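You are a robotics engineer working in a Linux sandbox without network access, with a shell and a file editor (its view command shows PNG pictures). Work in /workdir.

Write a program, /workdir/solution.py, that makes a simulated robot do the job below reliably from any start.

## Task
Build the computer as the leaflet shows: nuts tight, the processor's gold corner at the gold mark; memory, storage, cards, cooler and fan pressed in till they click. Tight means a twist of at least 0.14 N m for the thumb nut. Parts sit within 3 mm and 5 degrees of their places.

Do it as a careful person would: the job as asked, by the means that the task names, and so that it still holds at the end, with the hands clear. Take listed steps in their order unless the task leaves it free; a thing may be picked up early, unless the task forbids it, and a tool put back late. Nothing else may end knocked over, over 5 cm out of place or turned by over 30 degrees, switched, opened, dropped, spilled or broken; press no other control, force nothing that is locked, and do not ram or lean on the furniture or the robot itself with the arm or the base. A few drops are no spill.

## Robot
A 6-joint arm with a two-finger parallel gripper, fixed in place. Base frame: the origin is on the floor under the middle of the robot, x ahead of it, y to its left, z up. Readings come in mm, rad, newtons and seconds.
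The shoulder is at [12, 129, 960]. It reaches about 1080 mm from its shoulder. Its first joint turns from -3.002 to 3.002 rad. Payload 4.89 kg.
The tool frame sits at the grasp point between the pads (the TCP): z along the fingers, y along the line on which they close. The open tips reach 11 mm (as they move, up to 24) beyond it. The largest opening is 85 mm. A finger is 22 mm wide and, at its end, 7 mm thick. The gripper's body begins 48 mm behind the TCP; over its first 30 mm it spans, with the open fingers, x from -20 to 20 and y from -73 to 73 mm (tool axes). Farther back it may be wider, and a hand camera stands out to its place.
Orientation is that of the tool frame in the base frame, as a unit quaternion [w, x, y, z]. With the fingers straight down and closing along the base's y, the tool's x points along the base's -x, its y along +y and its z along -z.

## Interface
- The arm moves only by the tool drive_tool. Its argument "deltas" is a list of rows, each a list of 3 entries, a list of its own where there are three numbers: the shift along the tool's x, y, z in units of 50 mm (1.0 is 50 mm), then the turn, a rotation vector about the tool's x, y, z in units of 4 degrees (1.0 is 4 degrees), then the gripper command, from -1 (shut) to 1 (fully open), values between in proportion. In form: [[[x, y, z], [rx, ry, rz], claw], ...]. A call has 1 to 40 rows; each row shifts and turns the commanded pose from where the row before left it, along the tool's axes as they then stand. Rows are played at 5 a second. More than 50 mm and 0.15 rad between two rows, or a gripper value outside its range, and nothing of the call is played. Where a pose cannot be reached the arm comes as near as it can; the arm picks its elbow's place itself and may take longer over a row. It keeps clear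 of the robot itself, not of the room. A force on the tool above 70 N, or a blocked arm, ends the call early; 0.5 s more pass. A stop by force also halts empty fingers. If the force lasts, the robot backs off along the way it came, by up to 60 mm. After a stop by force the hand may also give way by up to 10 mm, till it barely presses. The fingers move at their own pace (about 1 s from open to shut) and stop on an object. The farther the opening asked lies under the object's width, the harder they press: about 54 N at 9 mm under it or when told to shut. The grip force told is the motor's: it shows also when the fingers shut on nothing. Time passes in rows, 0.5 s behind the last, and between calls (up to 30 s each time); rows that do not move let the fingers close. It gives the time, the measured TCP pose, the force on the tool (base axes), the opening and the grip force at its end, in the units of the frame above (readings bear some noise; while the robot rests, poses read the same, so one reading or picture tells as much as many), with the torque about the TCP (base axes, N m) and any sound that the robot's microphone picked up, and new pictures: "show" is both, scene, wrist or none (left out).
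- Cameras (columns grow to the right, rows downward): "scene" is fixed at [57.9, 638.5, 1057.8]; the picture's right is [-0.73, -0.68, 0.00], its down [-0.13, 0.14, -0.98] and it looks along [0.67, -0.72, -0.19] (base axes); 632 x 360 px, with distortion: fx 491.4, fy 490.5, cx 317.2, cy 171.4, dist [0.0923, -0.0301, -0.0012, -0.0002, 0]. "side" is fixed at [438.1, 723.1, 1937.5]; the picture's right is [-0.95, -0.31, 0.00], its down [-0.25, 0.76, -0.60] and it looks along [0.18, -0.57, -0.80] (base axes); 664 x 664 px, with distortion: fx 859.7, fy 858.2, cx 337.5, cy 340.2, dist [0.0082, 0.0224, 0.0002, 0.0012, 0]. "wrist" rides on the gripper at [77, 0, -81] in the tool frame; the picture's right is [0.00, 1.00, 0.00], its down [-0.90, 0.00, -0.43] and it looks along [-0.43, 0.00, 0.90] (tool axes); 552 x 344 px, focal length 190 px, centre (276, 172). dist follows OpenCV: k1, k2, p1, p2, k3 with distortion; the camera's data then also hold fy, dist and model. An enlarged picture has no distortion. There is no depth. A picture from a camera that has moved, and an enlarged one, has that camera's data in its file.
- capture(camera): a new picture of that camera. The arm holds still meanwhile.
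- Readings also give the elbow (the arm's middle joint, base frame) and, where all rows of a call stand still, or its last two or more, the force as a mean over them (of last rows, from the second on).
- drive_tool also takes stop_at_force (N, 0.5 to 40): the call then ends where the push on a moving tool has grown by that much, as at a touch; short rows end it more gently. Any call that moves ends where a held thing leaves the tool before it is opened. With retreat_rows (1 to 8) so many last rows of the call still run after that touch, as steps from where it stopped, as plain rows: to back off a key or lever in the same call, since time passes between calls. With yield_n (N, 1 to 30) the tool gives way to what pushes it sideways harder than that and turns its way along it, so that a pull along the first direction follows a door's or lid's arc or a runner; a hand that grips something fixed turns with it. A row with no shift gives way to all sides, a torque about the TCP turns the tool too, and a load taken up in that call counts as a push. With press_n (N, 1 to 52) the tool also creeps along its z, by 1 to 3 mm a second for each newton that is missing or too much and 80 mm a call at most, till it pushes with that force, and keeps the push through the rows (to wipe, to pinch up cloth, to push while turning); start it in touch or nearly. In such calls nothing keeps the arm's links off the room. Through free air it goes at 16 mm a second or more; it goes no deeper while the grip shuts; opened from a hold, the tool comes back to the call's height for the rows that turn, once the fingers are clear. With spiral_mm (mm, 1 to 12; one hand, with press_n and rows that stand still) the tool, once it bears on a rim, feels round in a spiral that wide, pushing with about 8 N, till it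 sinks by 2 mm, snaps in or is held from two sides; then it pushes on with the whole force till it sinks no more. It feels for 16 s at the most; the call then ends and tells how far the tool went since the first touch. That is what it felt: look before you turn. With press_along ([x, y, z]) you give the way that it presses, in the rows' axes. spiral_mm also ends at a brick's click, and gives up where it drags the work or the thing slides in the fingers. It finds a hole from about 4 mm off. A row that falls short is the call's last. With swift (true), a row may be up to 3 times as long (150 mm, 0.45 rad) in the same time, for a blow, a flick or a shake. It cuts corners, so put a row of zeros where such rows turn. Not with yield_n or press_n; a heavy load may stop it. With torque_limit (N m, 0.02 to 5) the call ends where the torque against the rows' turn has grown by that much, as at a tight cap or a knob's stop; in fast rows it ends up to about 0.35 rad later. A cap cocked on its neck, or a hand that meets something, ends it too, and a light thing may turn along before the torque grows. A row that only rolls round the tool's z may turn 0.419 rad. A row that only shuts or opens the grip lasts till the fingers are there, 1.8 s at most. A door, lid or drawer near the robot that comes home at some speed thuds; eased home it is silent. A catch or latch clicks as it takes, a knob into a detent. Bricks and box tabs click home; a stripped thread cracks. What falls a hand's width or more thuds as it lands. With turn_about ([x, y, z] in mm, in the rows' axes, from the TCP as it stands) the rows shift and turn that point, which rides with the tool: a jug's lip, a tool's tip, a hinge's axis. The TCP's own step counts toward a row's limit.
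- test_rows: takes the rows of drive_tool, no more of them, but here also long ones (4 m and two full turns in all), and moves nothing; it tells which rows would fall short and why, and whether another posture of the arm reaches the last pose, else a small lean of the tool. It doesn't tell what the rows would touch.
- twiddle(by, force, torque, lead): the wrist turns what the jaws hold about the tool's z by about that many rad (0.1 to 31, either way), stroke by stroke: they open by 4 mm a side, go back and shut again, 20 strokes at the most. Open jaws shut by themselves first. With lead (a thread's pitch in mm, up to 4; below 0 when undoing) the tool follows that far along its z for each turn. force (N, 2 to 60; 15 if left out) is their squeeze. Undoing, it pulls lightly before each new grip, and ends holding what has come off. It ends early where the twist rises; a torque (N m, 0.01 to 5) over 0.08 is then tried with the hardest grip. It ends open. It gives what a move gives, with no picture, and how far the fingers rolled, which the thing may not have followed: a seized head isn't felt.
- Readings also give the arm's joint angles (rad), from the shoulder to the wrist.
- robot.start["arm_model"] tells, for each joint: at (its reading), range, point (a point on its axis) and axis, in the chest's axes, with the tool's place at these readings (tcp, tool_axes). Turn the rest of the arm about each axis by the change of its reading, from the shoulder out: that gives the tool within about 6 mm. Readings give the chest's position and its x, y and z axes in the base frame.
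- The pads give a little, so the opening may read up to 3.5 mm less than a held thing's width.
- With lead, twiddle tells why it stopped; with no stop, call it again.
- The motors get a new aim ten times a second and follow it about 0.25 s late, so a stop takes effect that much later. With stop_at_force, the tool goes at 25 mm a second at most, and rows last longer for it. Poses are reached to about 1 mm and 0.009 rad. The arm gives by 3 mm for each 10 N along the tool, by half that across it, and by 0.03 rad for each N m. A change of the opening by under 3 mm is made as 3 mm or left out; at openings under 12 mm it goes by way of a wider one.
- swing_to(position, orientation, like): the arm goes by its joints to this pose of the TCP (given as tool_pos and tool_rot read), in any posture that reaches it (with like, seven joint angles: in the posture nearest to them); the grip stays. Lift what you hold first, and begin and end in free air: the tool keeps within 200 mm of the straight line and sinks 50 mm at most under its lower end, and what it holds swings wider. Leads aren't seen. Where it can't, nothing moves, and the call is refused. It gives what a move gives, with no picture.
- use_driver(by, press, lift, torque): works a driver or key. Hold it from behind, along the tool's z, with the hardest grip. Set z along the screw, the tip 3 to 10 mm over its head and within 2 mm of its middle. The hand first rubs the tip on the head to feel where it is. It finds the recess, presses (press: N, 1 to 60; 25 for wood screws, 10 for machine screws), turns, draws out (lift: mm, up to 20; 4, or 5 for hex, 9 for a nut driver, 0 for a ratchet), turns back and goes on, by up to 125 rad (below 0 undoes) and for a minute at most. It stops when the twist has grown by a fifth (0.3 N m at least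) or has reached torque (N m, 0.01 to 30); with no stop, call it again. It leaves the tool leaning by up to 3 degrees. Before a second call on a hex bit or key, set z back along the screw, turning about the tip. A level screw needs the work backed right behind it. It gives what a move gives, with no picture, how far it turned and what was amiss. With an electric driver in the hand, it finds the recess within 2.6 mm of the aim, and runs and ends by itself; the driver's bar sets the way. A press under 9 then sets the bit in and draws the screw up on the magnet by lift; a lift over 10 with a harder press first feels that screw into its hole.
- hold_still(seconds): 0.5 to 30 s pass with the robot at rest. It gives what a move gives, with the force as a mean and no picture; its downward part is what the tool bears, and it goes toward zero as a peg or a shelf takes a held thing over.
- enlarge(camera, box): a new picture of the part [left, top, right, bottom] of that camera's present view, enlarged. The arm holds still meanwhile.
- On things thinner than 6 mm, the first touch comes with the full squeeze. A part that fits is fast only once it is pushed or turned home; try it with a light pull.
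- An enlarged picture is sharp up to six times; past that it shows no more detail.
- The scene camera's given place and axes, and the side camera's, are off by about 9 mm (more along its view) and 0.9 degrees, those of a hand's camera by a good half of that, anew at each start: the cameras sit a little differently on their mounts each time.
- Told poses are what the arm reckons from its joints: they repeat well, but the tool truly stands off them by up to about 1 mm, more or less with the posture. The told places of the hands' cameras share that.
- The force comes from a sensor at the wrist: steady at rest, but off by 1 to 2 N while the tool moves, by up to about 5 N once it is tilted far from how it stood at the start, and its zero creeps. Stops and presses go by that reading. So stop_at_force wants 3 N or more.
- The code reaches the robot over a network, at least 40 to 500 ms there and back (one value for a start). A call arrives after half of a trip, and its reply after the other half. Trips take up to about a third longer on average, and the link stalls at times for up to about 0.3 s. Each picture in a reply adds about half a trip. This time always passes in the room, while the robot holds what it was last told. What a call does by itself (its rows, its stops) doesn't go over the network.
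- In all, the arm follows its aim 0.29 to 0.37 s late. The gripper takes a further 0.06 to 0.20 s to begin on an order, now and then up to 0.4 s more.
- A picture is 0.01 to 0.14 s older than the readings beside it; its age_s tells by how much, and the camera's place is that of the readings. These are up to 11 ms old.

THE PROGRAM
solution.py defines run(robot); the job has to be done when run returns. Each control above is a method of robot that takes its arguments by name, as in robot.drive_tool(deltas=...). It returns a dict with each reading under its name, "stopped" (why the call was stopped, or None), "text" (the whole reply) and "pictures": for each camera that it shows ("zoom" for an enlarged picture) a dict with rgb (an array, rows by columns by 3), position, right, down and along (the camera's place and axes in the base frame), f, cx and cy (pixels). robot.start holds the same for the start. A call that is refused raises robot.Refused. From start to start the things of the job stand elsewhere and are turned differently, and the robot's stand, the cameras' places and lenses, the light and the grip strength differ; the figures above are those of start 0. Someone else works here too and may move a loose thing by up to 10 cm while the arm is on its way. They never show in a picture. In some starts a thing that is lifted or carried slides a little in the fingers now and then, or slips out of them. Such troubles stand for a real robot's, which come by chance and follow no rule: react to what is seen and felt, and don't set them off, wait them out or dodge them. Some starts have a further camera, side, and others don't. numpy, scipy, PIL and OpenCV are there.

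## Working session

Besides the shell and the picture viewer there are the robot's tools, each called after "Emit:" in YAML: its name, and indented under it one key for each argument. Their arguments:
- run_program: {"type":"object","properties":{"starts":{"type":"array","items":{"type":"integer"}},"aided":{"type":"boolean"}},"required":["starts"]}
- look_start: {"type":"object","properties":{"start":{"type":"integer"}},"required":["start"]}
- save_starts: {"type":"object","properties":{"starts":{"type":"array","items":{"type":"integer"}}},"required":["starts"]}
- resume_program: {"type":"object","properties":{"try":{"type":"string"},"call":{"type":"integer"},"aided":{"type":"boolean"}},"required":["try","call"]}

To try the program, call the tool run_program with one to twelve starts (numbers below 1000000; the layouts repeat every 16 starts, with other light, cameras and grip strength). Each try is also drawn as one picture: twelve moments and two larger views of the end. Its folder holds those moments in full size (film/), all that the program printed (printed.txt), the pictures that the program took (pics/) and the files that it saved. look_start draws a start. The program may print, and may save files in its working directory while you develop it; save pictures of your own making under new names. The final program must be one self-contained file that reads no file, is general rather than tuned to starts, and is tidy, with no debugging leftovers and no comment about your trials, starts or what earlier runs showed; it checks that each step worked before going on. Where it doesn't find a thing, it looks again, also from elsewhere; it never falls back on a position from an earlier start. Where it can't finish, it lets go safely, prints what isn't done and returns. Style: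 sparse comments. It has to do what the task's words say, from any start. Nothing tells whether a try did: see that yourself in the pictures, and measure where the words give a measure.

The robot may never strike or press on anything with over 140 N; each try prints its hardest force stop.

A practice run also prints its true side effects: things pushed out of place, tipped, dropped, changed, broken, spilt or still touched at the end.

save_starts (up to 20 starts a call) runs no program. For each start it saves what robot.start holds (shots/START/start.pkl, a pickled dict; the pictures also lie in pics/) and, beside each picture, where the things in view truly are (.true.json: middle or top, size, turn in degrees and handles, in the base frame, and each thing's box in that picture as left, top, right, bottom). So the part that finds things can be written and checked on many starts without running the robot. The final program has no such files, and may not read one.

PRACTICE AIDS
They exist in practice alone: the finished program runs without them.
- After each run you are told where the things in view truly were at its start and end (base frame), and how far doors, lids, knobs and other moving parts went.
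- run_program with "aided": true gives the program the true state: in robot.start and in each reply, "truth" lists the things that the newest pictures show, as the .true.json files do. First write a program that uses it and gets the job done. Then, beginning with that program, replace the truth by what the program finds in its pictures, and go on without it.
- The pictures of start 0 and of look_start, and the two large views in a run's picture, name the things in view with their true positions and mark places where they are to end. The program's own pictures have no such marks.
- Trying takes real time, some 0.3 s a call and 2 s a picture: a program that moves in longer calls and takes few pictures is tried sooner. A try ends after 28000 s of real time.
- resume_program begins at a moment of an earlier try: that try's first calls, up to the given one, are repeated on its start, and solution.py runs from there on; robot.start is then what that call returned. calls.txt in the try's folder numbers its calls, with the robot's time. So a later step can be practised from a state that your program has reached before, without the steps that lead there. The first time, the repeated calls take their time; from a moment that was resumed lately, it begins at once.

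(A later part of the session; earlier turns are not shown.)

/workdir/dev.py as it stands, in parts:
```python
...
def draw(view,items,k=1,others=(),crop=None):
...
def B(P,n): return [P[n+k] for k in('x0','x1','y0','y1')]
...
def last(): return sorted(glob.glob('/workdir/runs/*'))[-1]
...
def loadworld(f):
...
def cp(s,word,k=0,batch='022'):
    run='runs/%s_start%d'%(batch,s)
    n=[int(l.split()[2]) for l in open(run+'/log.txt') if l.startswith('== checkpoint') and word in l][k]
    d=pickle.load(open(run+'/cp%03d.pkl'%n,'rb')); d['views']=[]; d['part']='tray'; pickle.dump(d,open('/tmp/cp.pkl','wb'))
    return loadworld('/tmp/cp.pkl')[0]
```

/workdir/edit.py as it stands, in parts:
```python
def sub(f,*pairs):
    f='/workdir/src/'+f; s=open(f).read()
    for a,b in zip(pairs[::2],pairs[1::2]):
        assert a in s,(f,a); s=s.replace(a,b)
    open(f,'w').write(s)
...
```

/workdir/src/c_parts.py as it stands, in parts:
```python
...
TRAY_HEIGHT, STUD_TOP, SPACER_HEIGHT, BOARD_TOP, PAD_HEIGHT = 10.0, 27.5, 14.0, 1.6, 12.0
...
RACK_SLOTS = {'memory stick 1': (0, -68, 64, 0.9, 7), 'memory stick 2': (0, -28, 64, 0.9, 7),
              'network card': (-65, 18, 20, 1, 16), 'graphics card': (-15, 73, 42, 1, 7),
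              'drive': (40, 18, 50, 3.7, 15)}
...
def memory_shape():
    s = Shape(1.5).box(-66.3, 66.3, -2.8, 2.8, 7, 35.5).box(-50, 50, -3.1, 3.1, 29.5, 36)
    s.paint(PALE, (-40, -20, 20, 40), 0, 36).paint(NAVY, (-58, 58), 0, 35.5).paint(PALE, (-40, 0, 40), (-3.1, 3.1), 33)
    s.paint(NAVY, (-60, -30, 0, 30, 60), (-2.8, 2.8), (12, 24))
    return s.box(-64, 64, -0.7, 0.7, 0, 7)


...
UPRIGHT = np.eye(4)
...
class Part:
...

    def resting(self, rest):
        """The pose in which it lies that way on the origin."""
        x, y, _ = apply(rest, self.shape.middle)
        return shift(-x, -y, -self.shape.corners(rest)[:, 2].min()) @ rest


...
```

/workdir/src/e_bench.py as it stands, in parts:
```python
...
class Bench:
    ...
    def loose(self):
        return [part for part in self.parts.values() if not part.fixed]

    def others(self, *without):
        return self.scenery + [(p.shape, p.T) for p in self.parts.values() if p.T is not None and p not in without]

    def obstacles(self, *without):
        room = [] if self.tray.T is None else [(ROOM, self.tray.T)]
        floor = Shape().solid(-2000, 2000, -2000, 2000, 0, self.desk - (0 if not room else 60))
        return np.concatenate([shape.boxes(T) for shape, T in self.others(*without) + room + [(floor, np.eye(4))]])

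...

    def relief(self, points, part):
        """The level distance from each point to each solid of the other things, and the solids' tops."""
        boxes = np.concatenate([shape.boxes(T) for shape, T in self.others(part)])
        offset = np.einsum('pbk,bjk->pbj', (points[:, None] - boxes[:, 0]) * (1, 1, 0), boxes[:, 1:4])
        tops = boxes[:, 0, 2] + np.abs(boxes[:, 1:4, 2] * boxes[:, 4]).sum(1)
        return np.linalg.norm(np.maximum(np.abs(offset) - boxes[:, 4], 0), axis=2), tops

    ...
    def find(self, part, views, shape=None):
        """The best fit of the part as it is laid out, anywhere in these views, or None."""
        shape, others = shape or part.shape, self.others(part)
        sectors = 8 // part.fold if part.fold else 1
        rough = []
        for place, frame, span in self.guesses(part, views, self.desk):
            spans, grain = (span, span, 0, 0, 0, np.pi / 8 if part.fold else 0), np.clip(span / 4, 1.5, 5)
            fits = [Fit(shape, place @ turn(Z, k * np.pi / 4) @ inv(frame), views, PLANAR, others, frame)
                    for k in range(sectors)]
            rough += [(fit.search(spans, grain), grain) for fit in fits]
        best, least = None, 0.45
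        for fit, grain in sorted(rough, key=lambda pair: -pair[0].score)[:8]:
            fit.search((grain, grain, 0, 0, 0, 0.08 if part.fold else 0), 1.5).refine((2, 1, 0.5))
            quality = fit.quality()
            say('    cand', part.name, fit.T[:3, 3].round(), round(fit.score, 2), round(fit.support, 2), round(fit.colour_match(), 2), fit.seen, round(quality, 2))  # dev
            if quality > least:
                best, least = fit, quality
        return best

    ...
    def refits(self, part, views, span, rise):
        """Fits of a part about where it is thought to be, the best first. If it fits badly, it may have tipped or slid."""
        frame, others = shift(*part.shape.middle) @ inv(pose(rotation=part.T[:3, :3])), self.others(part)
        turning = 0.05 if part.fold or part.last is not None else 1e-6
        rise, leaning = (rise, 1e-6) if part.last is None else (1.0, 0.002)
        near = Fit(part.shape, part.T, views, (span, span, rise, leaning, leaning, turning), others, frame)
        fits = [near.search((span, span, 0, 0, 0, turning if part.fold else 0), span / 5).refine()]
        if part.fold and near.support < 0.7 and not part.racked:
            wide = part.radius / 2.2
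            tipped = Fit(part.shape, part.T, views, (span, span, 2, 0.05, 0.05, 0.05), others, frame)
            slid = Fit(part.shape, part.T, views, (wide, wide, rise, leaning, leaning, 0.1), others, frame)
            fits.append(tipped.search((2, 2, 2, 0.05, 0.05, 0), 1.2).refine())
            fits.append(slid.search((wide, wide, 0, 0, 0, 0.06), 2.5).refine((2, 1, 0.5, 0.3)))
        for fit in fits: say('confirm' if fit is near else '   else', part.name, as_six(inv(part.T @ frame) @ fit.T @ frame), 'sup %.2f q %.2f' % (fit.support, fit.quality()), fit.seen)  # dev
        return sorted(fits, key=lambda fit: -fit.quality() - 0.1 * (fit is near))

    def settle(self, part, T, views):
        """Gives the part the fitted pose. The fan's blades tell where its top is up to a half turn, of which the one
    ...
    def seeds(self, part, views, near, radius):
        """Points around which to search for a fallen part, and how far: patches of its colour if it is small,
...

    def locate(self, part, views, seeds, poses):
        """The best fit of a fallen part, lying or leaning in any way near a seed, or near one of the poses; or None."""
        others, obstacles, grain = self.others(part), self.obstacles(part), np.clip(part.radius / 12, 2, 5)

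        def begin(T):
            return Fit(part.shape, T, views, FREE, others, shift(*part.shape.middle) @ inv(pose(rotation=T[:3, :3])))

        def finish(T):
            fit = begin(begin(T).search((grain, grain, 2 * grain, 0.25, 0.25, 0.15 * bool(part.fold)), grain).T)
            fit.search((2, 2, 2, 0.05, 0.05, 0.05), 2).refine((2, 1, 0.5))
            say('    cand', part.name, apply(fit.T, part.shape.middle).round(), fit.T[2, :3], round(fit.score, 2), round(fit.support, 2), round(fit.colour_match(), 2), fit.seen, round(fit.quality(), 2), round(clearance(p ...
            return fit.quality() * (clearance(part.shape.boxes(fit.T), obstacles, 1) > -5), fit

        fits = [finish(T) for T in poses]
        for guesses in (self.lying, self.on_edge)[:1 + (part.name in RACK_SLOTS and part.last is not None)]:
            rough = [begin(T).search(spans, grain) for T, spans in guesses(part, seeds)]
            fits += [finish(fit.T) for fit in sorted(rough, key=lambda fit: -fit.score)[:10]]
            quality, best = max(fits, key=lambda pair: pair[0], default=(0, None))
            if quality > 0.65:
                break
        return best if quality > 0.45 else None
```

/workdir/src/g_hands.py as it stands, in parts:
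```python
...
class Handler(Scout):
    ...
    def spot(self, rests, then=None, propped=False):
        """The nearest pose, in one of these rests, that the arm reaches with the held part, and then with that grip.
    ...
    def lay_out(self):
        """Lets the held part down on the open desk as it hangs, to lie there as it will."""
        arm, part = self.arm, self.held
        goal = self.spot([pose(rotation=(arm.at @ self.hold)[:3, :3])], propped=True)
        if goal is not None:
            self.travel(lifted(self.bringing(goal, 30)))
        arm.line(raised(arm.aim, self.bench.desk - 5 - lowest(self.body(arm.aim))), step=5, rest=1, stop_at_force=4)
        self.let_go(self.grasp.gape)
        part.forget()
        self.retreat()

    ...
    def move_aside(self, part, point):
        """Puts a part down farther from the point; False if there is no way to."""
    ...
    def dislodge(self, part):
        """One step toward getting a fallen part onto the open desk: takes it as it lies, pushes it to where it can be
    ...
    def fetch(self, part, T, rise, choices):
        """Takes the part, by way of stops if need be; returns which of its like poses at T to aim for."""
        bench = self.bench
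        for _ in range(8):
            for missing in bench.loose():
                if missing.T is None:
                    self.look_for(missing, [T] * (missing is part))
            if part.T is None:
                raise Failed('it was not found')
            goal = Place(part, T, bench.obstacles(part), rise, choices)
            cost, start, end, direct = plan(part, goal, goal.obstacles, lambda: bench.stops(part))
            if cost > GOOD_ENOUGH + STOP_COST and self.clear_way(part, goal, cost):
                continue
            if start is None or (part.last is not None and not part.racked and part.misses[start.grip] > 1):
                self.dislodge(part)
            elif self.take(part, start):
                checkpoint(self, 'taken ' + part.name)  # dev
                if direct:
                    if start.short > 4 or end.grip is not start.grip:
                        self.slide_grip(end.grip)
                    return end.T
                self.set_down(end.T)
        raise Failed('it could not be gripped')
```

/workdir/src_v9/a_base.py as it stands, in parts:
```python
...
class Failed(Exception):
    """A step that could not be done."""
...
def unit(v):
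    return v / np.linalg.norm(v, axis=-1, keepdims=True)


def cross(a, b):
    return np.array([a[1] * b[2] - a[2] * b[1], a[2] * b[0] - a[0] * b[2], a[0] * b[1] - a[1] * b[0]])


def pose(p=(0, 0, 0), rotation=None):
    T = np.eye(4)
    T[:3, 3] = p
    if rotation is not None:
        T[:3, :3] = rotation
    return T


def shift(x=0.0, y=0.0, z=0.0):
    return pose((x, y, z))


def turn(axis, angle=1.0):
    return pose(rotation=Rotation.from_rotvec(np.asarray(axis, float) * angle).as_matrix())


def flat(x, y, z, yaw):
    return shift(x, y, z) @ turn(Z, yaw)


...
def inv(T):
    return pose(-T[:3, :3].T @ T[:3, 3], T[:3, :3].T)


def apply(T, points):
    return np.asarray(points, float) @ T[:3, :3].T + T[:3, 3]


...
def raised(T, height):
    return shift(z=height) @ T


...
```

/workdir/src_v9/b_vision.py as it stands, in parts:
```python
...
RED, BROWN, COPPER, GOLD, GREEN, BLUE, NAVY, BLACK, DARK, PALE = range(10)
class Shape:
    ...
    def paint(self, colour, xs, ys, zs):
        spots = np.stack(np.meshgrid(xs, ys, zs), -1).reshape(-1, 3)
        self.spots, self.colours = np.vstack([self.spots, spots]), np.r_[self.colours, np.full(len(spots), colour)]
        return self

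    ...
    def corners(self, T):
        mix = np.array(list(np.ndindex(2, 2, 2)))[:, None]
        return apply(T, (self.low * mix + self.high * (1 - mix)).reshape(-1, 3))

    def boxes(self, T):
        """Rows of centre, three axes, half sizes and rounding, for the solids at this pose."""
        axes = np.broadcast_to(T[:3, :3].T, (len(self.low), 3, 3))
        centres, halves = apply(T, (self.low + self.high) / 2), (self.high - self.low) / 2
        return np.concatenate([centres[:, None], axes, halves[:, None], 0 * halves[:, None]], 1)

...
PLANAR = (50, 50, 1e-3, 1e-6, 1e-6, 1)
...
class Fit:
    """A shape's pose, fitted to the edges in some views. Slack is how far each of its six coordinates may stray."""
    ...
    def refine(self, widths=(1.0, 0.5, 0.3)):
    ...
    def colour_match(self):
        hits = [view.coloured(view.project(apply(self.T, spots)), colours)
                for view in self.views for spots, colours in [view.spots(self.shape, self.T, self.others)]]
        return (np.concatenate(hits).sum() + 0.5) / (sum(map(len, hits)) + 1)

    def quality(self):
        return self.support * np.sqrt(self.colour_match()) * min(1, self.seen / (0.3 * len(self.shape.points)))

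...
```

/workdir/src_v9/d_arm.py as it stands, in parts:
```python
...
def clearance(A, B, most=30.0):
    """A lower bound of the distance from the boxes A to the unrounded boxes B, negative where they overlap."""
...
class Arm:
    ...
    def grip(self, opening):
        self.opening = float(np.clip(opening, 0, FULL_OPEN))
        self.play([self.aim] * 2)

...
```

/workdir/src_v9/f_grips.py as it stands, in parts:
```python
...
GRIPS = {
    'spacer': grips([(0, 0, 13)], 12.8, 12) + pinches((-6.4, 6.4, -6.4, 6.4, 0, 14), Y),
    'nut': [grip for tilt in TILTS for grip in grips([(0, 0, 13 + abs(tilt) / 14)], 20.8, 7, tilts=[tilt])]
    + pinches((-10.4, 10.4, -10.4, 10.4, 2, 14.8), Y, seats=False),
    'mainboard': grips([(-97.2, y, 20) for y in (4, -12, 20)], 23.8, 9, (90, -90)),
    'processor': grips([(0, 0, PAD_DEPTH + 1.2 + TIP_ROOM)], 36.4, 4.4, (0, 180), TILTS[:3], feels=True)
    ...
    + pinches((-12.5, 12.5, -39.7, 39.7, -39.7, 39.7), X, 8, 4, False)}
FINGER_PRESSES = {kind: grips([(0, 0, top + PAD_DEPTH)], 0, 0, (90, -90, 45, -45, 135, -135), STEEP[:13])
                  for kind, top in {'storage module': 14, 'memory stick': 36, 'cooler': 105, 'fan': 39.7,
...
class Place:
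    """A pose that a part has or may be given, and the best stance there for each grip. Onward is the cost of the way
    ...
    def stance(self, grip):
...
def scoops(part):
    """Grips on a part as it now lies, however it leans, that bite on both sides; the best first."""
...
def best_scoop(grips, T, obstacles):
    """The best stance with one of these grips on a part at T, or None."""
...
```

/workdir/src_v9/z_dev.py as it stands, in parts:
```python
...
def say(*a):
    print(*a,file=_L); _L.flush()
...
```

View /tmp/a.png

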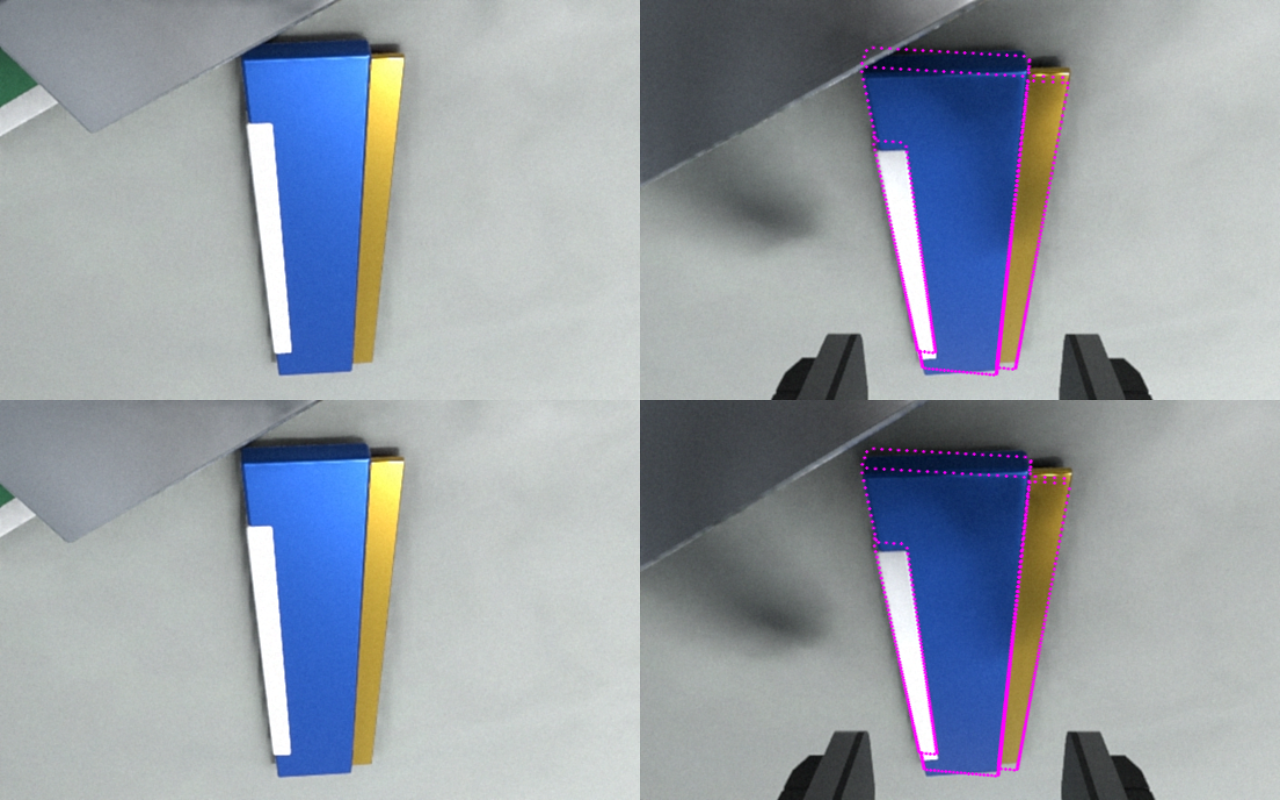

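```bash
cd /workdir && python3 - <<'E'
from edit import *
sub('c_parts.py','''    def resting(self, rest):''','''    def tilt(self, T):
        """The least turn, as a vector, that brings it from T into one of its rests."""
        ups = [(rest @ S)[2, :3] for rest in self.rests + self.stands + [UPRIGHT] for S in self.alike]
        return cross(T[:3, :3] @ max(ups, key=lambda up: up @ T[2, :3]), Z)

    def resting(self, rest):''')
sub('e_bench.py','''        rise, leaning = (rise, 1e-6) if part.last is None else (1.0, 0.002)''',
'''        even = part.last is None or np.linalg.norm(part.tilt(part.T)) < 1e-3
        rise, leaning = (rise, 1e-6) if even else (1.0, 0.002)''')
sub('e_bench.py','''    def locate(self, part, views, seeds, poses):''','''    def evened(self, part, fit):
        """The fit of a part that seems to lie nearly flat on the desk or the tray, made to do so if the views agree."""
        middle, tilt = apply(fit.T, part.shape.middle), part.tilt(fit.T)
        T = shift(*middle) @ turn(tilt) @ shift(*-middle) @ fit.T
        for level in (self.desk, self.desk + TRAY_HEIGHT) if part.fold and np.linalg.norm(tilt) < 0.12 else ():
            rise = level - part.shape.corners(T)[:, 2].min()
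            if abs(rise) < 4 and clearance(part.shape.boxes(raised(T, rise + 1)), self.obstacles(part), 1) > 0:
                frame = shift(*part.shape.middle) @ inv(pose(rotation=T[:3, :3]))
                even = Fit(part.shape, raised(T, rise), fit.views, PLANAR, fit.others, frame).refine((2, 1, 0.5))
                say('evened', part.name, tilt, round(rise, 1), round(fit.quality(), 2), round(even.quality(), 2))  # dev
                return even if even.quality() > fit.quality() - 0.12 else fit
        return fit

    def locate(self, part, views, seeds, poses):''','''        return best if quality > 0.45 else None

''' if False else '''            if quality > 0.65:
                break
        return best if quality > 0.45 else None''','''            if quality > 0.65:
                break
        return self.evened(part, best) if quality > 0.45 else None''')
E
grep -n "START\|PLAN\|MISHAP\|DISLODGE\|FORCED\|touch_down\|checkpoint" runs/030_start255/log.txt | cut -c1-150 | sed -n 8,50p; cat nf.py
```

```text
194:== checkpoint 53 taken memory stick 1 cpu 55
198:FORCED DROP memory stick 1 [ 689. -466.  856.]
201:MISHAP memory stick 1 Lost('forced')
202:== checkpoint 57 mishap memory stick 1 cpu 55
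258:PLAN memory stick 1 None inf True
259:DISLODGE 0 None [-25.  -0.  -0.]
286:PLAN memory stick 1 None inf True
287:DISLODGE 0 (([-59, -2, 18], [0.0, 1.0, 0.3], 'z'), np.float64(34.9), np.float64(5.6)) None
422:MISHAP memory stick 1 Failed('it was not found')
423:== checkpoint 118 mishap memory stick 1 cpu 307
543:MISHAP memory stick 1 Failed('it was not found')
544:== checkpoint 143 mishap memory stick 1 cpu 485
546:== checkpoint 143 failed cpu 485
548:START memory stick 2
549:PLAN memory stick 2 (([0, 0, 30], [0.0, 0.0, -1.0], 'y'), 0, 0.0, '') 2.8 True
563:== checkpoint 152 taken memory stick 2 cpu 486
567:FORCED DROP memory stick 2 [ 728. -466.  857.]
570:MISHAP memory stick 2 Lost('forced')
571:== checkpoint 156 mishap memory stick 2 cpu 486
625:PLAN memory stick 2 None inf True
626:DISLODGE 0 (([-59, -10, 17], [-0.3, 0.9, 0.1], 'z'), np.float64(35.5), np.float64(8.0)) None
695:PLAN memory stick 2 (([0, -12, 18], [0.5, 0.9, 0.0], 'z'), 0, 0.0, '') 13.5 False
705:touch_down True 0.7
708:== checkpoint 203 taken memory stick 2 cpu 559
718:PLAN memory stick 2 (([0, 0, 30], [0.4, 0.0, -0.9], 'y'), 0, 0.0, '') 3.1 True
788:PLAN memory stick 2 (([0, -12, 18], [0.5, 0.9, 0.0], 'z'), 0, 0.0, '') 13.5 False
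798:touch_down True 4.2
810:PLAN memory stick 2 (([0, 12, 18], [-0.5, -0.9, -0.0], 'z'), 0, 0.0, '') 13.5 False
from dev import *
import dev,sys
cases=[(226,128),(227,102),(229,78),(229,189),(238,193)]
for s,n in cases[int(sys.argv[1])::2]:
    b,views,part=loadworld('runs/027_start%d/f%03d.pkl'%(s,n)); B=b.bench
    out=[]; dev.say=lambda *a: out.append(a)
    mid=np.r_[apply(part.last,part.shape.middle)[:2],B.desk+15]; t0=time.time()
    fit=B.locate(part,views,B.seeds(part,views,mid,90),[])
    print(s,n,part.name,'%.0fs'%(time.time()-t0),len(out),fit and round(fit.quality(),2))
    for a in sorted(out,key=lambda a:-a[-2])[:3]: print('   ',out.index(a) if 0 else '',*a[2:])
    if fit: Image.fromarray(np.hstack([cv2.resize(draw(v,[(part.shape,fit.T)]),(400,250),interpolation=cv2.INTER_AREA) for v in views])).save('/tmp/nf_%d_%d.png'%(s,n))
```

```bash
cd /workdir && sed -n 287,345p runs/030_start255/log.txt | cut -c1-190; ls runs/030_start255/f*.pkl; sed -n 718,735p runs/030_start255/log.txt | cut -c1-190
```

```text
DISLODGE 0 (([-59, -2, 18], [0.0, 1.0, 0.3], 'z'), np.float64(34.9), np.float64(5.6)) None
route 125 0 13.0
  #83 269.4 n11 at [ 704.8 -379.7  862.2] e [-0.5 -0.3 -0.9] [-1  4  1] F [ 0.8 -0.4  0.5] M [0.05 0.13 0.  ] w 44.5 g 0  
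  view 84 f 584 
confirm memory stick 1 [-0.19 -0.08  0.5   0.   -0.    0.  ] sup 0.94 q 0.93 585
  #85 273.3 n14 at [ 704.8 -379.7  798.5] e [-0.2 -0.1 -0.1] [-2  4 -1] F [ 0.8 -0.2  0.2] M [0.02 0.13 0.  ] w 44.5 g 0 {'stop_at_force': 5} 
  view 86 f 470 
confirm memory stick 1 [ 0.47  0.62  1.38 -0.    0.    0.  ] sup 0.94 q 0.88 466
  #87 275.8 n7 at [ 705.6 -379.2  770. ] e [ 0.2 -0.3  0. ] [-2  4 -1] F [ 0.6 -0.5 -0.3] M [0.06 0.09 0.  ] w 44.5 g 0 {'stop_at_force': 5} 
  #88 277.5 n2 at [ 705.1 -379.3  770.5] e [-0.3 -0.4  0.5] [-2  4 -4] F [-0.8 -0.5  0.4] M [ 0.04  0.2  -0.05] w 35.2 g 66  
  #89 279.3 n5 at [ 705.2 -379.1  790.3] e [-0.2 -0.2  0.3] [-2  4 -1] F [ 0.5 -0.2 -0.8] M [0.06 0.06 0.  ] w 35.2 g 67  
route 65 0 4.5
  #90 286.9 n33 at [820.6 141.5 794.5] e [-1.  -0.3 -0.9] [-3 -3  3] F [ 0.5 -0.3  0. ] M [0.04 0.06 0.  ] w 34.8 g 66  
  #91 289.2 n8 at [820.8 141.7 765.1] e [0.2 0.2 4.3] [0 0 0] F [ 0.3 -0.7  0.9] M [ 0.09 -0.01  0.01] w 6.0 g 65 {'stop_at_force': 4} stopped in row 8: touch
  #92 291.0 n2 at [820.8 141.7 765.1] e [0.2 0.2 0.1] [0 0 0] F [ 0.2 -0.6  0.5] M [0.07 0.07 0.02] w 43.9 g 0  
  #93 292.2 n2 at [820.5 141.6 805. ] e [-0.1  0.1 -0. ] [0 0 0] F [ 0.2 -0.3 -1. ] M [ 0.01  0.04 -0.01] w 43.9 g 0  
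route 125 0 13.0
  #94 301.0 n40 at [781.4  86.6 944.1] e [ 0.4  0.  -0.1] [ 0 -3 -2] F [ 0.6 -0.5 -0.7] M [ 0.07  0.08 -0.02] w 85.2 g 0  
  #95 302.3 n3 at [780.   85.2 946. ] e [ 0.2 -0.   0.1] [ 2 -1 -3] F [ 0.5 -0.3 -0.2] M [ 0.    0.04 -0.01] w 85.2 g 0  
  view 96 f 341 
route 125 0 13.0
  #97 306.9 n18 at [747.3 104.8 945.5] e [ 0.2 -0.3 -0.4] [-4 -4  2] F [ 1.  -0.3 -0.2] M [ 0.02  0.16 -0.01] w 85.2 g 0  
  view 98 f 340 
route 125 0 13.0
  #99 311.5 n18 at [772.1 134.  945.9] e [-0.2  0.1 -0. ] [ 1 -4  2] F [ 0.5 -0.3 -0.4] M [0.03 0.05 0.01] w 85.2 g 0  
  view 100 f 341 
    cand memory stick 1 [ 749. -156.  776.] [0. 0. 1.] 0.0 0.0 0.5 0 0.0 0.0
    cand memory stick 1 [774. 107. 753.] [ 0.01 -0.94  0.35] 0.49 0.49 0.11 1549 0.16 1
    cand memory stick 1 [774. 107. 753.] [ 0.01 -0.94  0.35] 0.49 0.49 0.11 1549 0.16 1
    cand memory stick 1 [775. 104. 746.] [ 0.08 -0.78 -0.62] 0.46 0.49 0.01 1712 0.05 -10.9
    cand memory stick 1 [777. 104. 742.] [ 0.05 -0.91 -0.41] 0.46 0.55 0.01 1798 0.06 -9.8
    cand memory stick 1 [779.  92. 736.] [ 0.25 -0.96 -0.13] 0.48 0.47 0.14 1644 0.17 -25.5
    cand memory stick 1 [780.  91. 732.] [ 0.05 -1.   -0.08] 0.48 0.51 0.12 1630 0.18 -16.0
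    cand memory stick 1 [727.   3. 764.] [ 0.38 -0.92 -0.1 ] 0.5 0.45 0.03 1141 0.07 -18.4
    cand memory stick 1 [759.  97. 756.] [-0.09 -0.84  0.54] 0.42 0.41 0.09 1472 0.13 -3.3
    cand memory stick 1 [760. 128. 754.] [-0.02 -0.93 -0.37] 0.54 0.52 0.16 1793 0.21 1
    cand memory stick 1 [784. 100. 760.] [ 0.03 -1.   -0.  ] 0.47 0.5 0.05 1631 0.12 1
    cand memory stick 1 [771. 111. 755.] [ 0.    0.01 -1.  ] 0.71 0.88 0.16 1835 0.35 0.6
    cand memory stick 1 [773. 107. 761.] [0.   0.56 0.83] 0.64 0.66 0.09 1376 0.2 1
    cand memory stick 1 [771. 107. 755.] [-0.    0.67  0.74] 0.62 0.63 0.11 1467 0.21 -2.4
    cand memory stick 1 [771. 112. 753.] [-0.    0.23  0.97] 0.62 0.65 0.01 1224 0.06 -10.0
    cand memory stick 1 [742.  94. 756.] [ 0.03  0.03 -1.  ] 0.6 0.62 0.11 1847 0.21 -0.4
    cand memory stick 1 [733.  89. 756.] [ 0.03  0.05 -1.  ] 0.56 0.57 0.14 1849 0.21 -0.5
    cand memory stick 1 [772. 110. 766.] [-0.   -0.12  0.99] 0.64 0.69 0.04 1289 0.14 1
    cand memory stick 1 [785. 119. 752.] [-0.05  0.09 -0.99] 0.58 0.65 0.04 1836 0.13 -6.0
    cand memory stick 1 [741.  88. 761.] [0.   0.55 0.83] 0.55 0.52 0.16 1376 0.21 1
    cand memory stick 1 [776. 117. 770.] [0.66 0.14 0.74] 0.59 0.54 0.08 1214 0.15 -29.5
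route 125 0 13.0
  #101 345.8 n17 at [ 572.4  244.7 1070.7] e [0.4 0.1 0.5] [-2 -4 -3] F [ 0.5 -0.4 -0.1] M [ 0.07  0.1  -0.02] w 85.2 g 0  
  view 102 f 400 
  view 103 f 400 
route 125 0 13.0
  #104 349.0 n10 at [ 572.5   -5.6 1070.7] e [ 0.3 -0.2  0.1] [ 2  2 -1] F [ 0.6 -0.9 -0.6] M [ 0.02  0.1  -0.01] w 85.2 g 0  
  view 105 f 400 
  view 106 f 400 
route 125 0 13.0
  #107 351.9 n9 at [ 573.5 -255.3 1071.4] e [1.1 0.1 0.3] [ 2  2 -1] F [ 0.3 -0.8  0.1] M [-0.01  0.08 -0.01] w 85.2 g 0  
  view 108 f 400 
  view 109 f 400 
runs/030_start255/f065.pkl
runs/030_start255/f071.pkl
runs/030_start255/f082.pkl
runs/030_start255/f100.pkl
runs/030_start255/f118.pkl
runs/030_start255/f125.pkl
runs/030_start255/f143.pkl
runs/030_start255/f163.pkl
runs/030_start255/f169.pkl
runs/030_start255/f189.pkl
runs/030_start255/f195.pkl
runs/030_start255/f220.pkl
runs/030_start255/f226.pkl
PLAN memory stick 2 (([0, 0, 30], [0.4, 0.0, -0.9], 'y'), 0, 0.0, '') 3.1 True
route 220 40 3.0
  #210 765.1 n37 at [788.6  -0.6 848.5] e [ 0.6 -0.1  0.6] [-1  5  0] F [-0.1 -2.   2.2] M [-0.31  0.03 -0.04] w 14.8 g 0  
  view 211 f 519 
confirm memory stick 2 [ 3.03 -3.83 -0.32  0.    0.   -0.06] sup 0.11 q 0.06 419
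   else memory stick 2 [ 1.25 -1.93 -1.05  0.01  0.04  0.01] sup 0.12 q 0.07 417
   else memory stick 2 [11.14 13.7  -0.19 -0.    0.   -0.01] sup 0.18 q 0.13 420
  #212 766.8 n2 at [788.1 -37.3 863. ] e [-0.3  0.3 -0.2] [-2  3 -3] F [ 0.2 -2.3  1.4] M [-0.18  0.03 -0.04] w 14.8 g 0  
route 125 0 13.0
  #213 772.0 n22 at [763.5 105.  971.5] e [ 0.4 -0.1  0.6] [ 2 -2 -2] F [ 0.  -0.5 -0.7] M [ 0.04 -0.01 -0.02] w 84.8 g 0  
  view 214 f 334 
follow mainboard [-0.78 -0.   -0.   -0.    0.    0.  ] sup 0.90 0.90 1220
follow rack [0. 0. 0. 0. 0. 0.] sup 0.00 0.00 0
confirm fan [-0.06  0.19 -0.   -0.    0.    0.  ] sup 0.89 q 0.79 275
blades [0.76 0.13 0.22 0.45]
confirm memory stick 2 [-0.75  1.59 -0.03 -0.   -0.   -0.01] sup 0.13 q 0.08 498
   else memory stick 2 [-1.76  3.1   0.24 -0.08 -0.03  0.05] sup 0.27 q 0.16 503
   else memory stick 2 [-28.34  14.88  -0.25   0.     0.    -0.02] sup 0.52 q 0.44 450
```

```bash
cd /workdir && python3 - <<'E'
from dev import *
b,views,part=loadworld('runs/030_start255/f100.pkl')
print(part.last.round(2))
Image.fromarray(np.hstack([cv2.resize(v.rgb,(480,300)) for v in views])).save('/tmp/a.png')
E
```

```text
[[ -0.86  -0.15   0.48 761.12]
 [ -0.51   0.27  -0.82 127.05]
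 [ -0.    -0.95  -0.31 754.61]
 [  0.     0.     0.     1.  ]]
```

View /tmp/a.png

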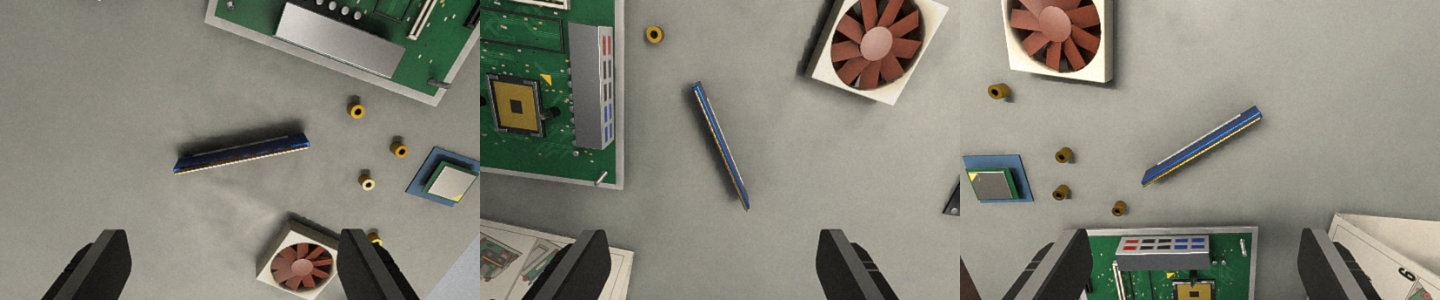

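```bash
cd /workdir && python3 - <<'E'
from edit import *
sub('c_parts.py',"    s.paint(NAVY, (-60, -30, 0, 30, 60), (-2.8, 2.8), (12, 24))\n","    s.paint(NAVY, (-60, -30, 0, 30, 60), (-2.8, 2.8), (12, 24)).paint(GOLD, (-40, 0, 40), (-0.7, 0.7), 3)\n")
sub('e_bench.py',"            return fit.quality() * (clearance(part.shape.boxes(fit.T), obstacles, 1) > -5), fit",
"            return fit.quality(0.35) * (clearance(part.shape.boxes(fit.T), obstacles, 1) > -5), fit")
sub('b_vision.py',"""    def quality(self):
        return self.support * np.sqrt(self.colour_match()) * min(1, self.seen / (0.3 * len(self.shape.points)))""",
"""    def quality(self, least_match=0.0):
        match = max(self.colour_match(), least_match if self.support > 0.8 else 0)
        return self.support * np.sqrt(match) * min(1, self.seen / (0.3 * len(self.shape.points)))""")
sub('g_hands.py','''        """Lets the held part down on the open desk as it hangs, to lie there as it will."""
        arm, part = self.arm, self.held
        goal = self.spot([pose(rotation=(arm.at @ self.hold)[:3, :3])], propped=True)''',
'''        """Lets the held part down on the open desk as it hangs, to lie there as it will; a card askew, to lie flat."""
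        arm, part = self.arm, self.held
        hanging = pose(rotation=(arm.at @ self.hold)[:3, :3])
        if part.name in RACK_SLOTS and self.grasp.faces and abs(hanging[2, 1]) < 0.4:
            hanging = turn(unit(cross(hanging[:3, 1], Z)), np.copysign(0.45, hanging[2, 1]) - hanging[2, 1]) @ hanging
        goal = self.spot([hanging], propped=True)''')
E
python3 - <<'E'
import dev
from dev import *
b,views,part=loadworld('runs/030_start255/f100.pkl'); B=b.bench
out=[]; dev.say=lambda *a: out.append(a)
mid=np.r_[apply(part.last,part.shape.middle)[:2],B.desk+15]
fit=B.locate(part,views,B.seeds(part,views,mid,90),[]); print(fit.T.round(2),fit.quality(),[a for a in out if a[0]=='evened'])
B.settle(part,fit.T,views); g=scoops(part); s=best_scoop(g,part.T,B.obstacles(part)); print(s.grip.label,s.width,s.grip.faces)
for s,n in ((253,0),):
    for f in sorted(glob.glob('runs/030_start253/f*.pkl'))[-2:]+sorted(glob.glob('runs/030_start242/f*.pkl'))[-2:]:
        b,views,part=loadworld(f); B=b.bench; out.clear()
        mid=np.r_[apply(part.last,part.shape.middle)[:2],B.desk+15]
        fit=B.locate(part,views,B.seeds(part,views,mid,50),[]); print(f,part.name,fit and (apply(inv(B.rack.T),apply(fit.T,part.shape.middle)).round(1),fit.T[2].round(3),fit.quality()),[a for a in out if a[0]=='evened'])
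E
grep -n "START\|PLAN\|MISHAP\|DISLODGE\|FORCED\|ASIDE\|touch_down" runs/030_start245/log.txt | cut -c1-150 | head -30;  grep -n "START\|PLAN\|MISHAP\|DISLODGE\|FORCED\|ASIDE\|touch_down" runs/030_start240/log.txt | cut -c1-150 | tail -12; grep -n "START\|PLAN\|MISHAP\|DISLODGE\|FORCED\|ASIDE\|touch_down" runs/030_start246/log.txt | cut -c1-150 | tail -9
```

```text
[[  0.86   0.51   0.   770.54]
 [  0.51  -0.86  -0.   111.57]
 [  0.     0.01  -1.   777.16]
 [  0.     0.     0.     1.  ]] 0.3886880189485173 []
([3, 0, 22], [-0.0, -0.0, 1.0], 'y') 6.207735781382578 -1
runs/030_start253/f154.pkl memory stick 2 None []
runs/030_start253/f160.pkl memory stick 2 None []
runs/030_start242/f177.pkl memory stick 2 (array([-58.7, -91.7,   3.6]), array([  0.  ,  -0.97,  -0.26, 752.34]), np.float64(0.9267870482183205)) []
runs/030_start242/f183.pkl memory stick 2 (array([-58.8, -91.8,   4.4]), array([ -0.  ,  -0.95,  -0.3 , 754.11]), np.float64(0.8498940947087517)) []
152:START mainboard
153:PLAN mainboard (([-97, 4, 20], [0.0, 0.0, -1.0], 'x'), 0, 0.0, '') 0.4 True
190:START memory stick 1
191:PLAN memory stick 1 (([0, 0, 30], [0.0, 0.0, -1.0], 'y'), -14, np.float64(3.3), '') 15.7 True
192:PLAN memory stick 1 (([0, 0, 30], [0.0, 0.0, -1.0], 'y'), 0, 0.0, '') 0.2 True
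193:ASIDE power supply 0.1499164321239829
206:MISHAP memory stick 1 Lost('it slipped from the fingers')
227:PLAN memory stick 1 None inf True
228:DISLODGE 0 (([-3, 0, 19], [0.0, -0.0, -1.0], 'y'), np.float64(6.2), np.float64(1.1)) None
296:PLAN memory stick 1 None inf True
297:DISLODGE 0 (([-3, -8, 18], [-0.0, 1.0, 0.0], 'z'), np.float64(36.1), np.float64(0.8)) None
321:PLAN memory stick 1 None inf True
322:PLAN memory stick 1 None inf True
323:DISLODGE 0 (([29, -8, 18], [-0.0, 1.0, 0.0], 'z'), np.float64(36.1), np.float64(1.8)) None
334:MISHAP memory stick 1 Lost('it slipped from the fingers')
383:PLAN memory stick 1 None inf True
384:PLAN memory stick 1 None inf True
385:DISLODGE 0 (([-11, -8, 18], [-0.0, 1.0, 0.0], 'z'), np.float64(36.1), np.float64(1.1)) None
410:PLAN memory stick 1 None inf True
411:PLAN memory stick 1 None inf True
412:DISLODGE 0 (([-19, -8, 18], [-0.0, 1.0, 0.0], 'z'), np.float64(36.1), np.float64(1.4)) None
477:PLAN memory stick 1 None inf True
478:DISLODGE 0 (([-3, -11, 22], [-0.0, 1.0, -0.0], 'z'), np.float64(29.0), np.float64(0.8)) None
503:PLAN memory stick 1 None inf True
504:DISLODGE 0 (([5, -11, 22], [-0.0, 1.0, -0.0], 'z'), np.float64(29.0), np.float64(0.9)) None
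530:PLAN memory stick 1 None inf True
531:DISLODGE 0 (([13, -11, 22], [-0.0, 1.0, -0.0], 'z'), np.float64(29.0), np.float64(1.2)) None
557:PLAN memory stick 1 None inf True
558:DISLODGE 0 (([-19, -11, 22], [-0.0, 1.0, -0.0], 'z'), np.float64(29.0), np.float64(2.5)) None
583:PLAN memory stick 1 None inf True
522:START graphics card
523:PLAN graphics card (([5, -7, 59], [0.5, 0.0, -0.9], 'y'), 0, 0.0, '') 3.1 True
541:FORCED DROP graphics card [ 914. -380.  903.]
544:MISHAP graphics card Lost('forced')
594:PLAN graphics card None inf True
595:DISLODGE 0 None None
596:DISLODGE 1 None None
597:MISHAP graphics card Failed('found no way to grip it')
690:PLAN graphics card None inf True
691:DISLODGE 0 None None
692:DISLODGE 1 None None
693:MISHAP graphics card Failed('found no way to grip it')
560:MISHAP graphics card Lost('forced')
609:PLAN graphics card None inf True
610:DISLODGE 0 None None
611:DISLODGE 1 None None
612:MISHAP graphics card Failed('found no way to grip it')
629:PLAN graphics card None inf True
630:DISLODGE 0 None None
631:DISLODGE 1 None None
632:MISHAP graphics card Failed('found no way to grip it')
```

```bash
cd /workdir && sed -n 193,229p runs/030_start245/log.txt | cut -c1-200; python3 - <<'E'
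from dev import *
import glob
print(sorted(glob.glob('runs/030_start245/f*.pkl'))[:4])
b,views,part=loadworld(sorted(glob.glob('runs/030_start245/f*.pkl'))[0]); print(part.name)
Image.fromarray(np.hstack([cv2.resize(v.rgb,(480,300)) for v in views])).save('/tmp/a.png')
E
```

```text
ASIDE power supply 0.1499164321239829
route 125 0 13.0
  #46 126.8 n19 at [ 633.4 -432.6  912.9] e [-0.6 -0.  -0.4] [ 3  0 -3] F [-0.2 -0.4 -0.3] M [ 0.03 -0.01 -0.01] w 51.3 g 0  
  view 47 f 405 
confirm power supply [-0.02  0.28  1.96  0.    0.    0.  ] sup 0.83 q 0.73 207
  #48 130.6 n14 at [ 633.8 -432.6  850.5] e [-0.2 -0.3  0.3] [-4 -1 -1] F [ 0.1 -0.6  0. ] M [0.12 0.04 0.  ] w 51.3 g 0 {'stop_at_force': 5} 
  view 49 f 297 
confirm power supply [-0.05 -1.53 -0.74 -0.   -0.   -0.  ] sup 0.86 q 0.76 206
  #50 133.1 n8 at [ 633.9 -433.5  819.6] e [-0.1  0.3  0.1] [-4 -1 -1] F [-0.6  0.5 -0.5] M [-0.07 -0.1  -0.02] w 51.3 g 0 {'stop_at_force': 5} 
  #51 134.9 n2 at [ 633.4 -433.7  819.9] e [-0.6  0.1  0.4] [-6 -3 -1] F [ 0.2  0.6 -0.2] M [-0.38 -0.07  0.01] w 40.3 g 57  
  #52 136.4 n4 at [ 633.3 -433.5  839.4] e [-0.7  0.3 -0.1] [-4 -1 -1] F [-0.4  0.1 -7. ] M [ 0.01 -0.06  0.  ] w 40.3 g 57  
route 65 0 4.8
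  #53 143.3 n35 at [695.7 139.9 883.3] e [-0.3  0.6 42.9] [-4 -2 -1] F [ 0.   0.2 -0.8] M [-0.01 -0.02 -0.02] w 12.8 g 1  stopped in row 31: the held thing left the tool; the commanded pose is now the
MISHAP memory stick 1 Lost('it slipped from the fingers')
== checkpoint 53 mishap memory stick 1 cpu 77
  #54 144.9 n2 at [695.9 139.5 883.2] e [ 0.2 -0.4 -0.1] [ 0  0 -2] F [-0.1  0.2 -0.6] M [-0.01 -0.03 -0.03] w 18.0 g 0  
  #55 146.2 n3 at [695.5 140.6 933.2] e [ 0.   0.6 -0.1] [ 0  0 -2] F [-0.3 -0.1 -1.1] M [ 0.04 -0.08 -0.02] w 18.0 g 0  
route 125 0 13.0
  #56 149.9 n10 at [ 723.2 -152.1  969. ] e [ 0.5 -0.9 -0.2] [2 0 0] F [-0.2 -0.7 -0.2] M [ 0.04  0.01 -0.01] w 85.3 g 0  
  view 57 f 328 
follow mainboard [-0.69 -0.4  -0.   -0.   -0.   -0.  ] sup 0.89 0.89 2539
follow rack [-1.21  0.14 -0.   -0.   -0.   -0.  ] sup 0.78 0.78 201
confirm network card [ 1.93 -2.58  0.    0.   -0.    0.02] sup 0.75 q 0.65 553
confirm spacer 2 [-0.79 -0.85  0.    0.    0.   -0.  ] sup 0.97 q 0.88 36
confirm spacer 3 [ 0.68 -0.12 -0.   -0.   -0.   -0.  ] sup 0.78 q 0.76 109
    cand power supply [695.   9. 739.] 0.58 0.43 0.5 203 0.3
    cand power supply [ 698. -177.  739.] 0.75 0.79 0.38 221 0.48
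    cand power supply [723.  29. 739.] 0.55 0.28 0.64 170 0.23
    cand power supply [691.  25. 739.] 0.55 0.31 0.5 196 0.22
    cand power supply [722.  11. 739.] 0.46 0.3 0.41 179 0.2
    cand power supply [ 764. -122.  739.] 0.64 0.6 0.19 254 0.26
    cand power supply [ 731. -101.  739.] 0.6 0.41 0.5 254 0.29
    cand power supply [ 714. -215.  739.] 0.59 0.4 0.27 255 0.21
found power supply (array([ 698.05, -176.74,  739.23,   -0.  ,   -0.  ,    1.58]), np.float64(0.48))
PLAN memory stick 1 None inf True
DISLODGE 0 (([-3, 0, 19], [0.0, -0.0, -1.0], 'y'), np.float64(6.2), np.float64(1.1)) None
route 125 0 13.0
['runs/030_start245/f075.pkl', 'runs/030_start245/f081.pkl', 'runs/030_start245/f102.pkl', 'runs/030_start245/f108.pkl']
memory stick 1
```

View /tmp/a.png

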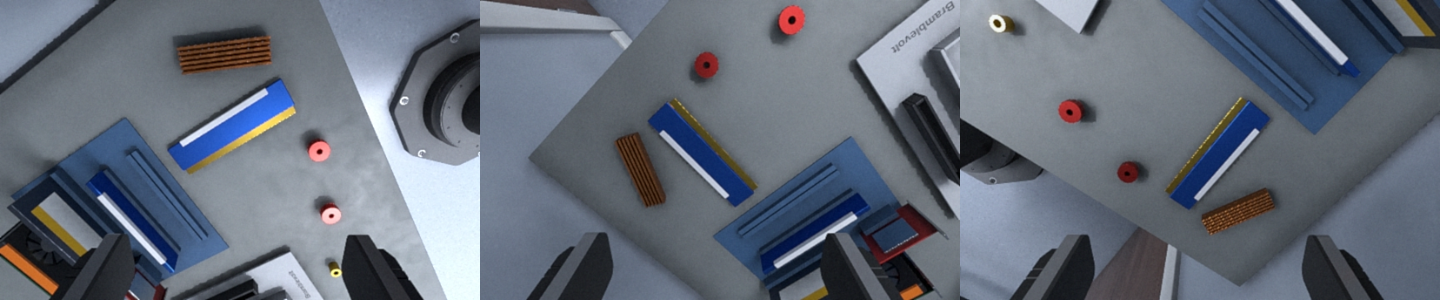

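```bash
cd /workdir && python3 - <<'E'
from edit import *
sub('e_bench.py',"""            quality = fit.quality()
            say('    cand', part.name, fit.T[:3, 3].round()""","""            quality = fit.quality() * (part.fixed or self.fits_in(part, fit.T, 3))
            say('    cand', part.name, fit.T[:3, 3].round()""")
sub('e_bench.py',"""    def relief(self, points, part):""","""    def fits_in(self, part, T, slack):
        return clearance(part.shape.boxes(T), self.obstacles(part), 1) > -slack

    def strays(self, part):
        \"\"\"The other loose things that lie on the tray.\"\"\"
        near = [(other, apply(inv(self.tray.T), other.middle)) for other in self.loose()
                if other is not part and other.T is not None and other.kind in GRIPS]
        return [other for other, (x, y, _) in near if -118 < x < 227 and abs(y) < 113]

    def relief(self, points, part):""")
sub('e_bench.py',"others, obstacles, grain = self.others(part), self.obstacles(part), np.clip(part.radius / 12, 2, 5)","others, grain = self.others(part), np.clip(part.radius / 12, 2, 5)")
sub('e_bench.py',"return fit.quality(0.35) * (clearance(part.shape.boxes(fit.T), obstacles, 1) > -5), fit","return fit.quality(0.35) * self.fits_in(part, fit.T, 5), fit")
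sub('e_bench.py',"round(clearance(part.shape.boxes(fit.T), obstacles, 1), 1))  # dev","round(clearance(part.shape.boxes(fit.T), self.obstacles(part), 1), 1))  # dev")
sub('e_bench.py',"if abs(rise) < 4 and clearance(part.shape.boxes(raised(T, rise + 1)), self.obstacles(part), 1) > 0:","if abs(rise) < 4 and self.fits_in(part, raised(T, rise + 1), 0):")
sub('g_hands.py',"""            goal = Place(part, T, bench.obstacles(part), rise, choices)
""","""            stray = next(iter(bench.strays(part)), None)
            if stray is not None:
                if not self.move_aside(stray, T[:3, 3]):
                    self.dislodge(stray)
                continue
            goal = Place(part, T, bench.obstacles(part), rise, choices)
            if all(goal.stance(grip).cost == np.inf for grip in choices):
                raise Failed('there is no room at its seat')
""")
sub('f_grips.py',"""FINGER_PRESSES = {""","""for pinch in GRIPS['memory stick']:
    pinch.least -= 6 * (not pinch.seats)  # a finger may pass over the thin tab
FINGER_PRESSES = {""")
E
python3 - <<'E'
import dev
from dev import *
rows=[]
for s in (240,246):
    f=sorted(glob.glob('runs/030_start%d/f*.pkl'%s))[-1]
    b,views,part=loadworld(f); B=b.bench
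    w=cp(s,'mishap graphics',1,'030'); T=w.bench.parts['graphics card'].T
    print(f,part.name,(inv(B.rack.T)@T).round(2), apply(T,part.shape.middle).round())
    rows.append(np.hstack([cv2.resize(draw(v,[(part.shape,T)] if k==1 else []),(480,300)) for k,v in enumerate(views)]))
Image.fromarray(np.vstack(rows)).save('/tmp/a.png')
E
```

```text
runs/030_start240/f233.pkl processor [[  1.     0.01  -0.04 -26.5 ]
 [ -0.04   0.    -1.   198.88]
 [ -0.01   1.     0.    12.93]
 [  0.     0.     0.     1.  ]] [1054. -387.  756.]
runs/030_start246/f227.pkl graphics card [[  1.     0.     0.07 -45.49]
 [  0.06   0.29  -0.96 122.73]
 [ -0.02   0.96   0.29   9.31]
 [  0.     0.     0.     1.  ]] [1041. -389.  756.]
```

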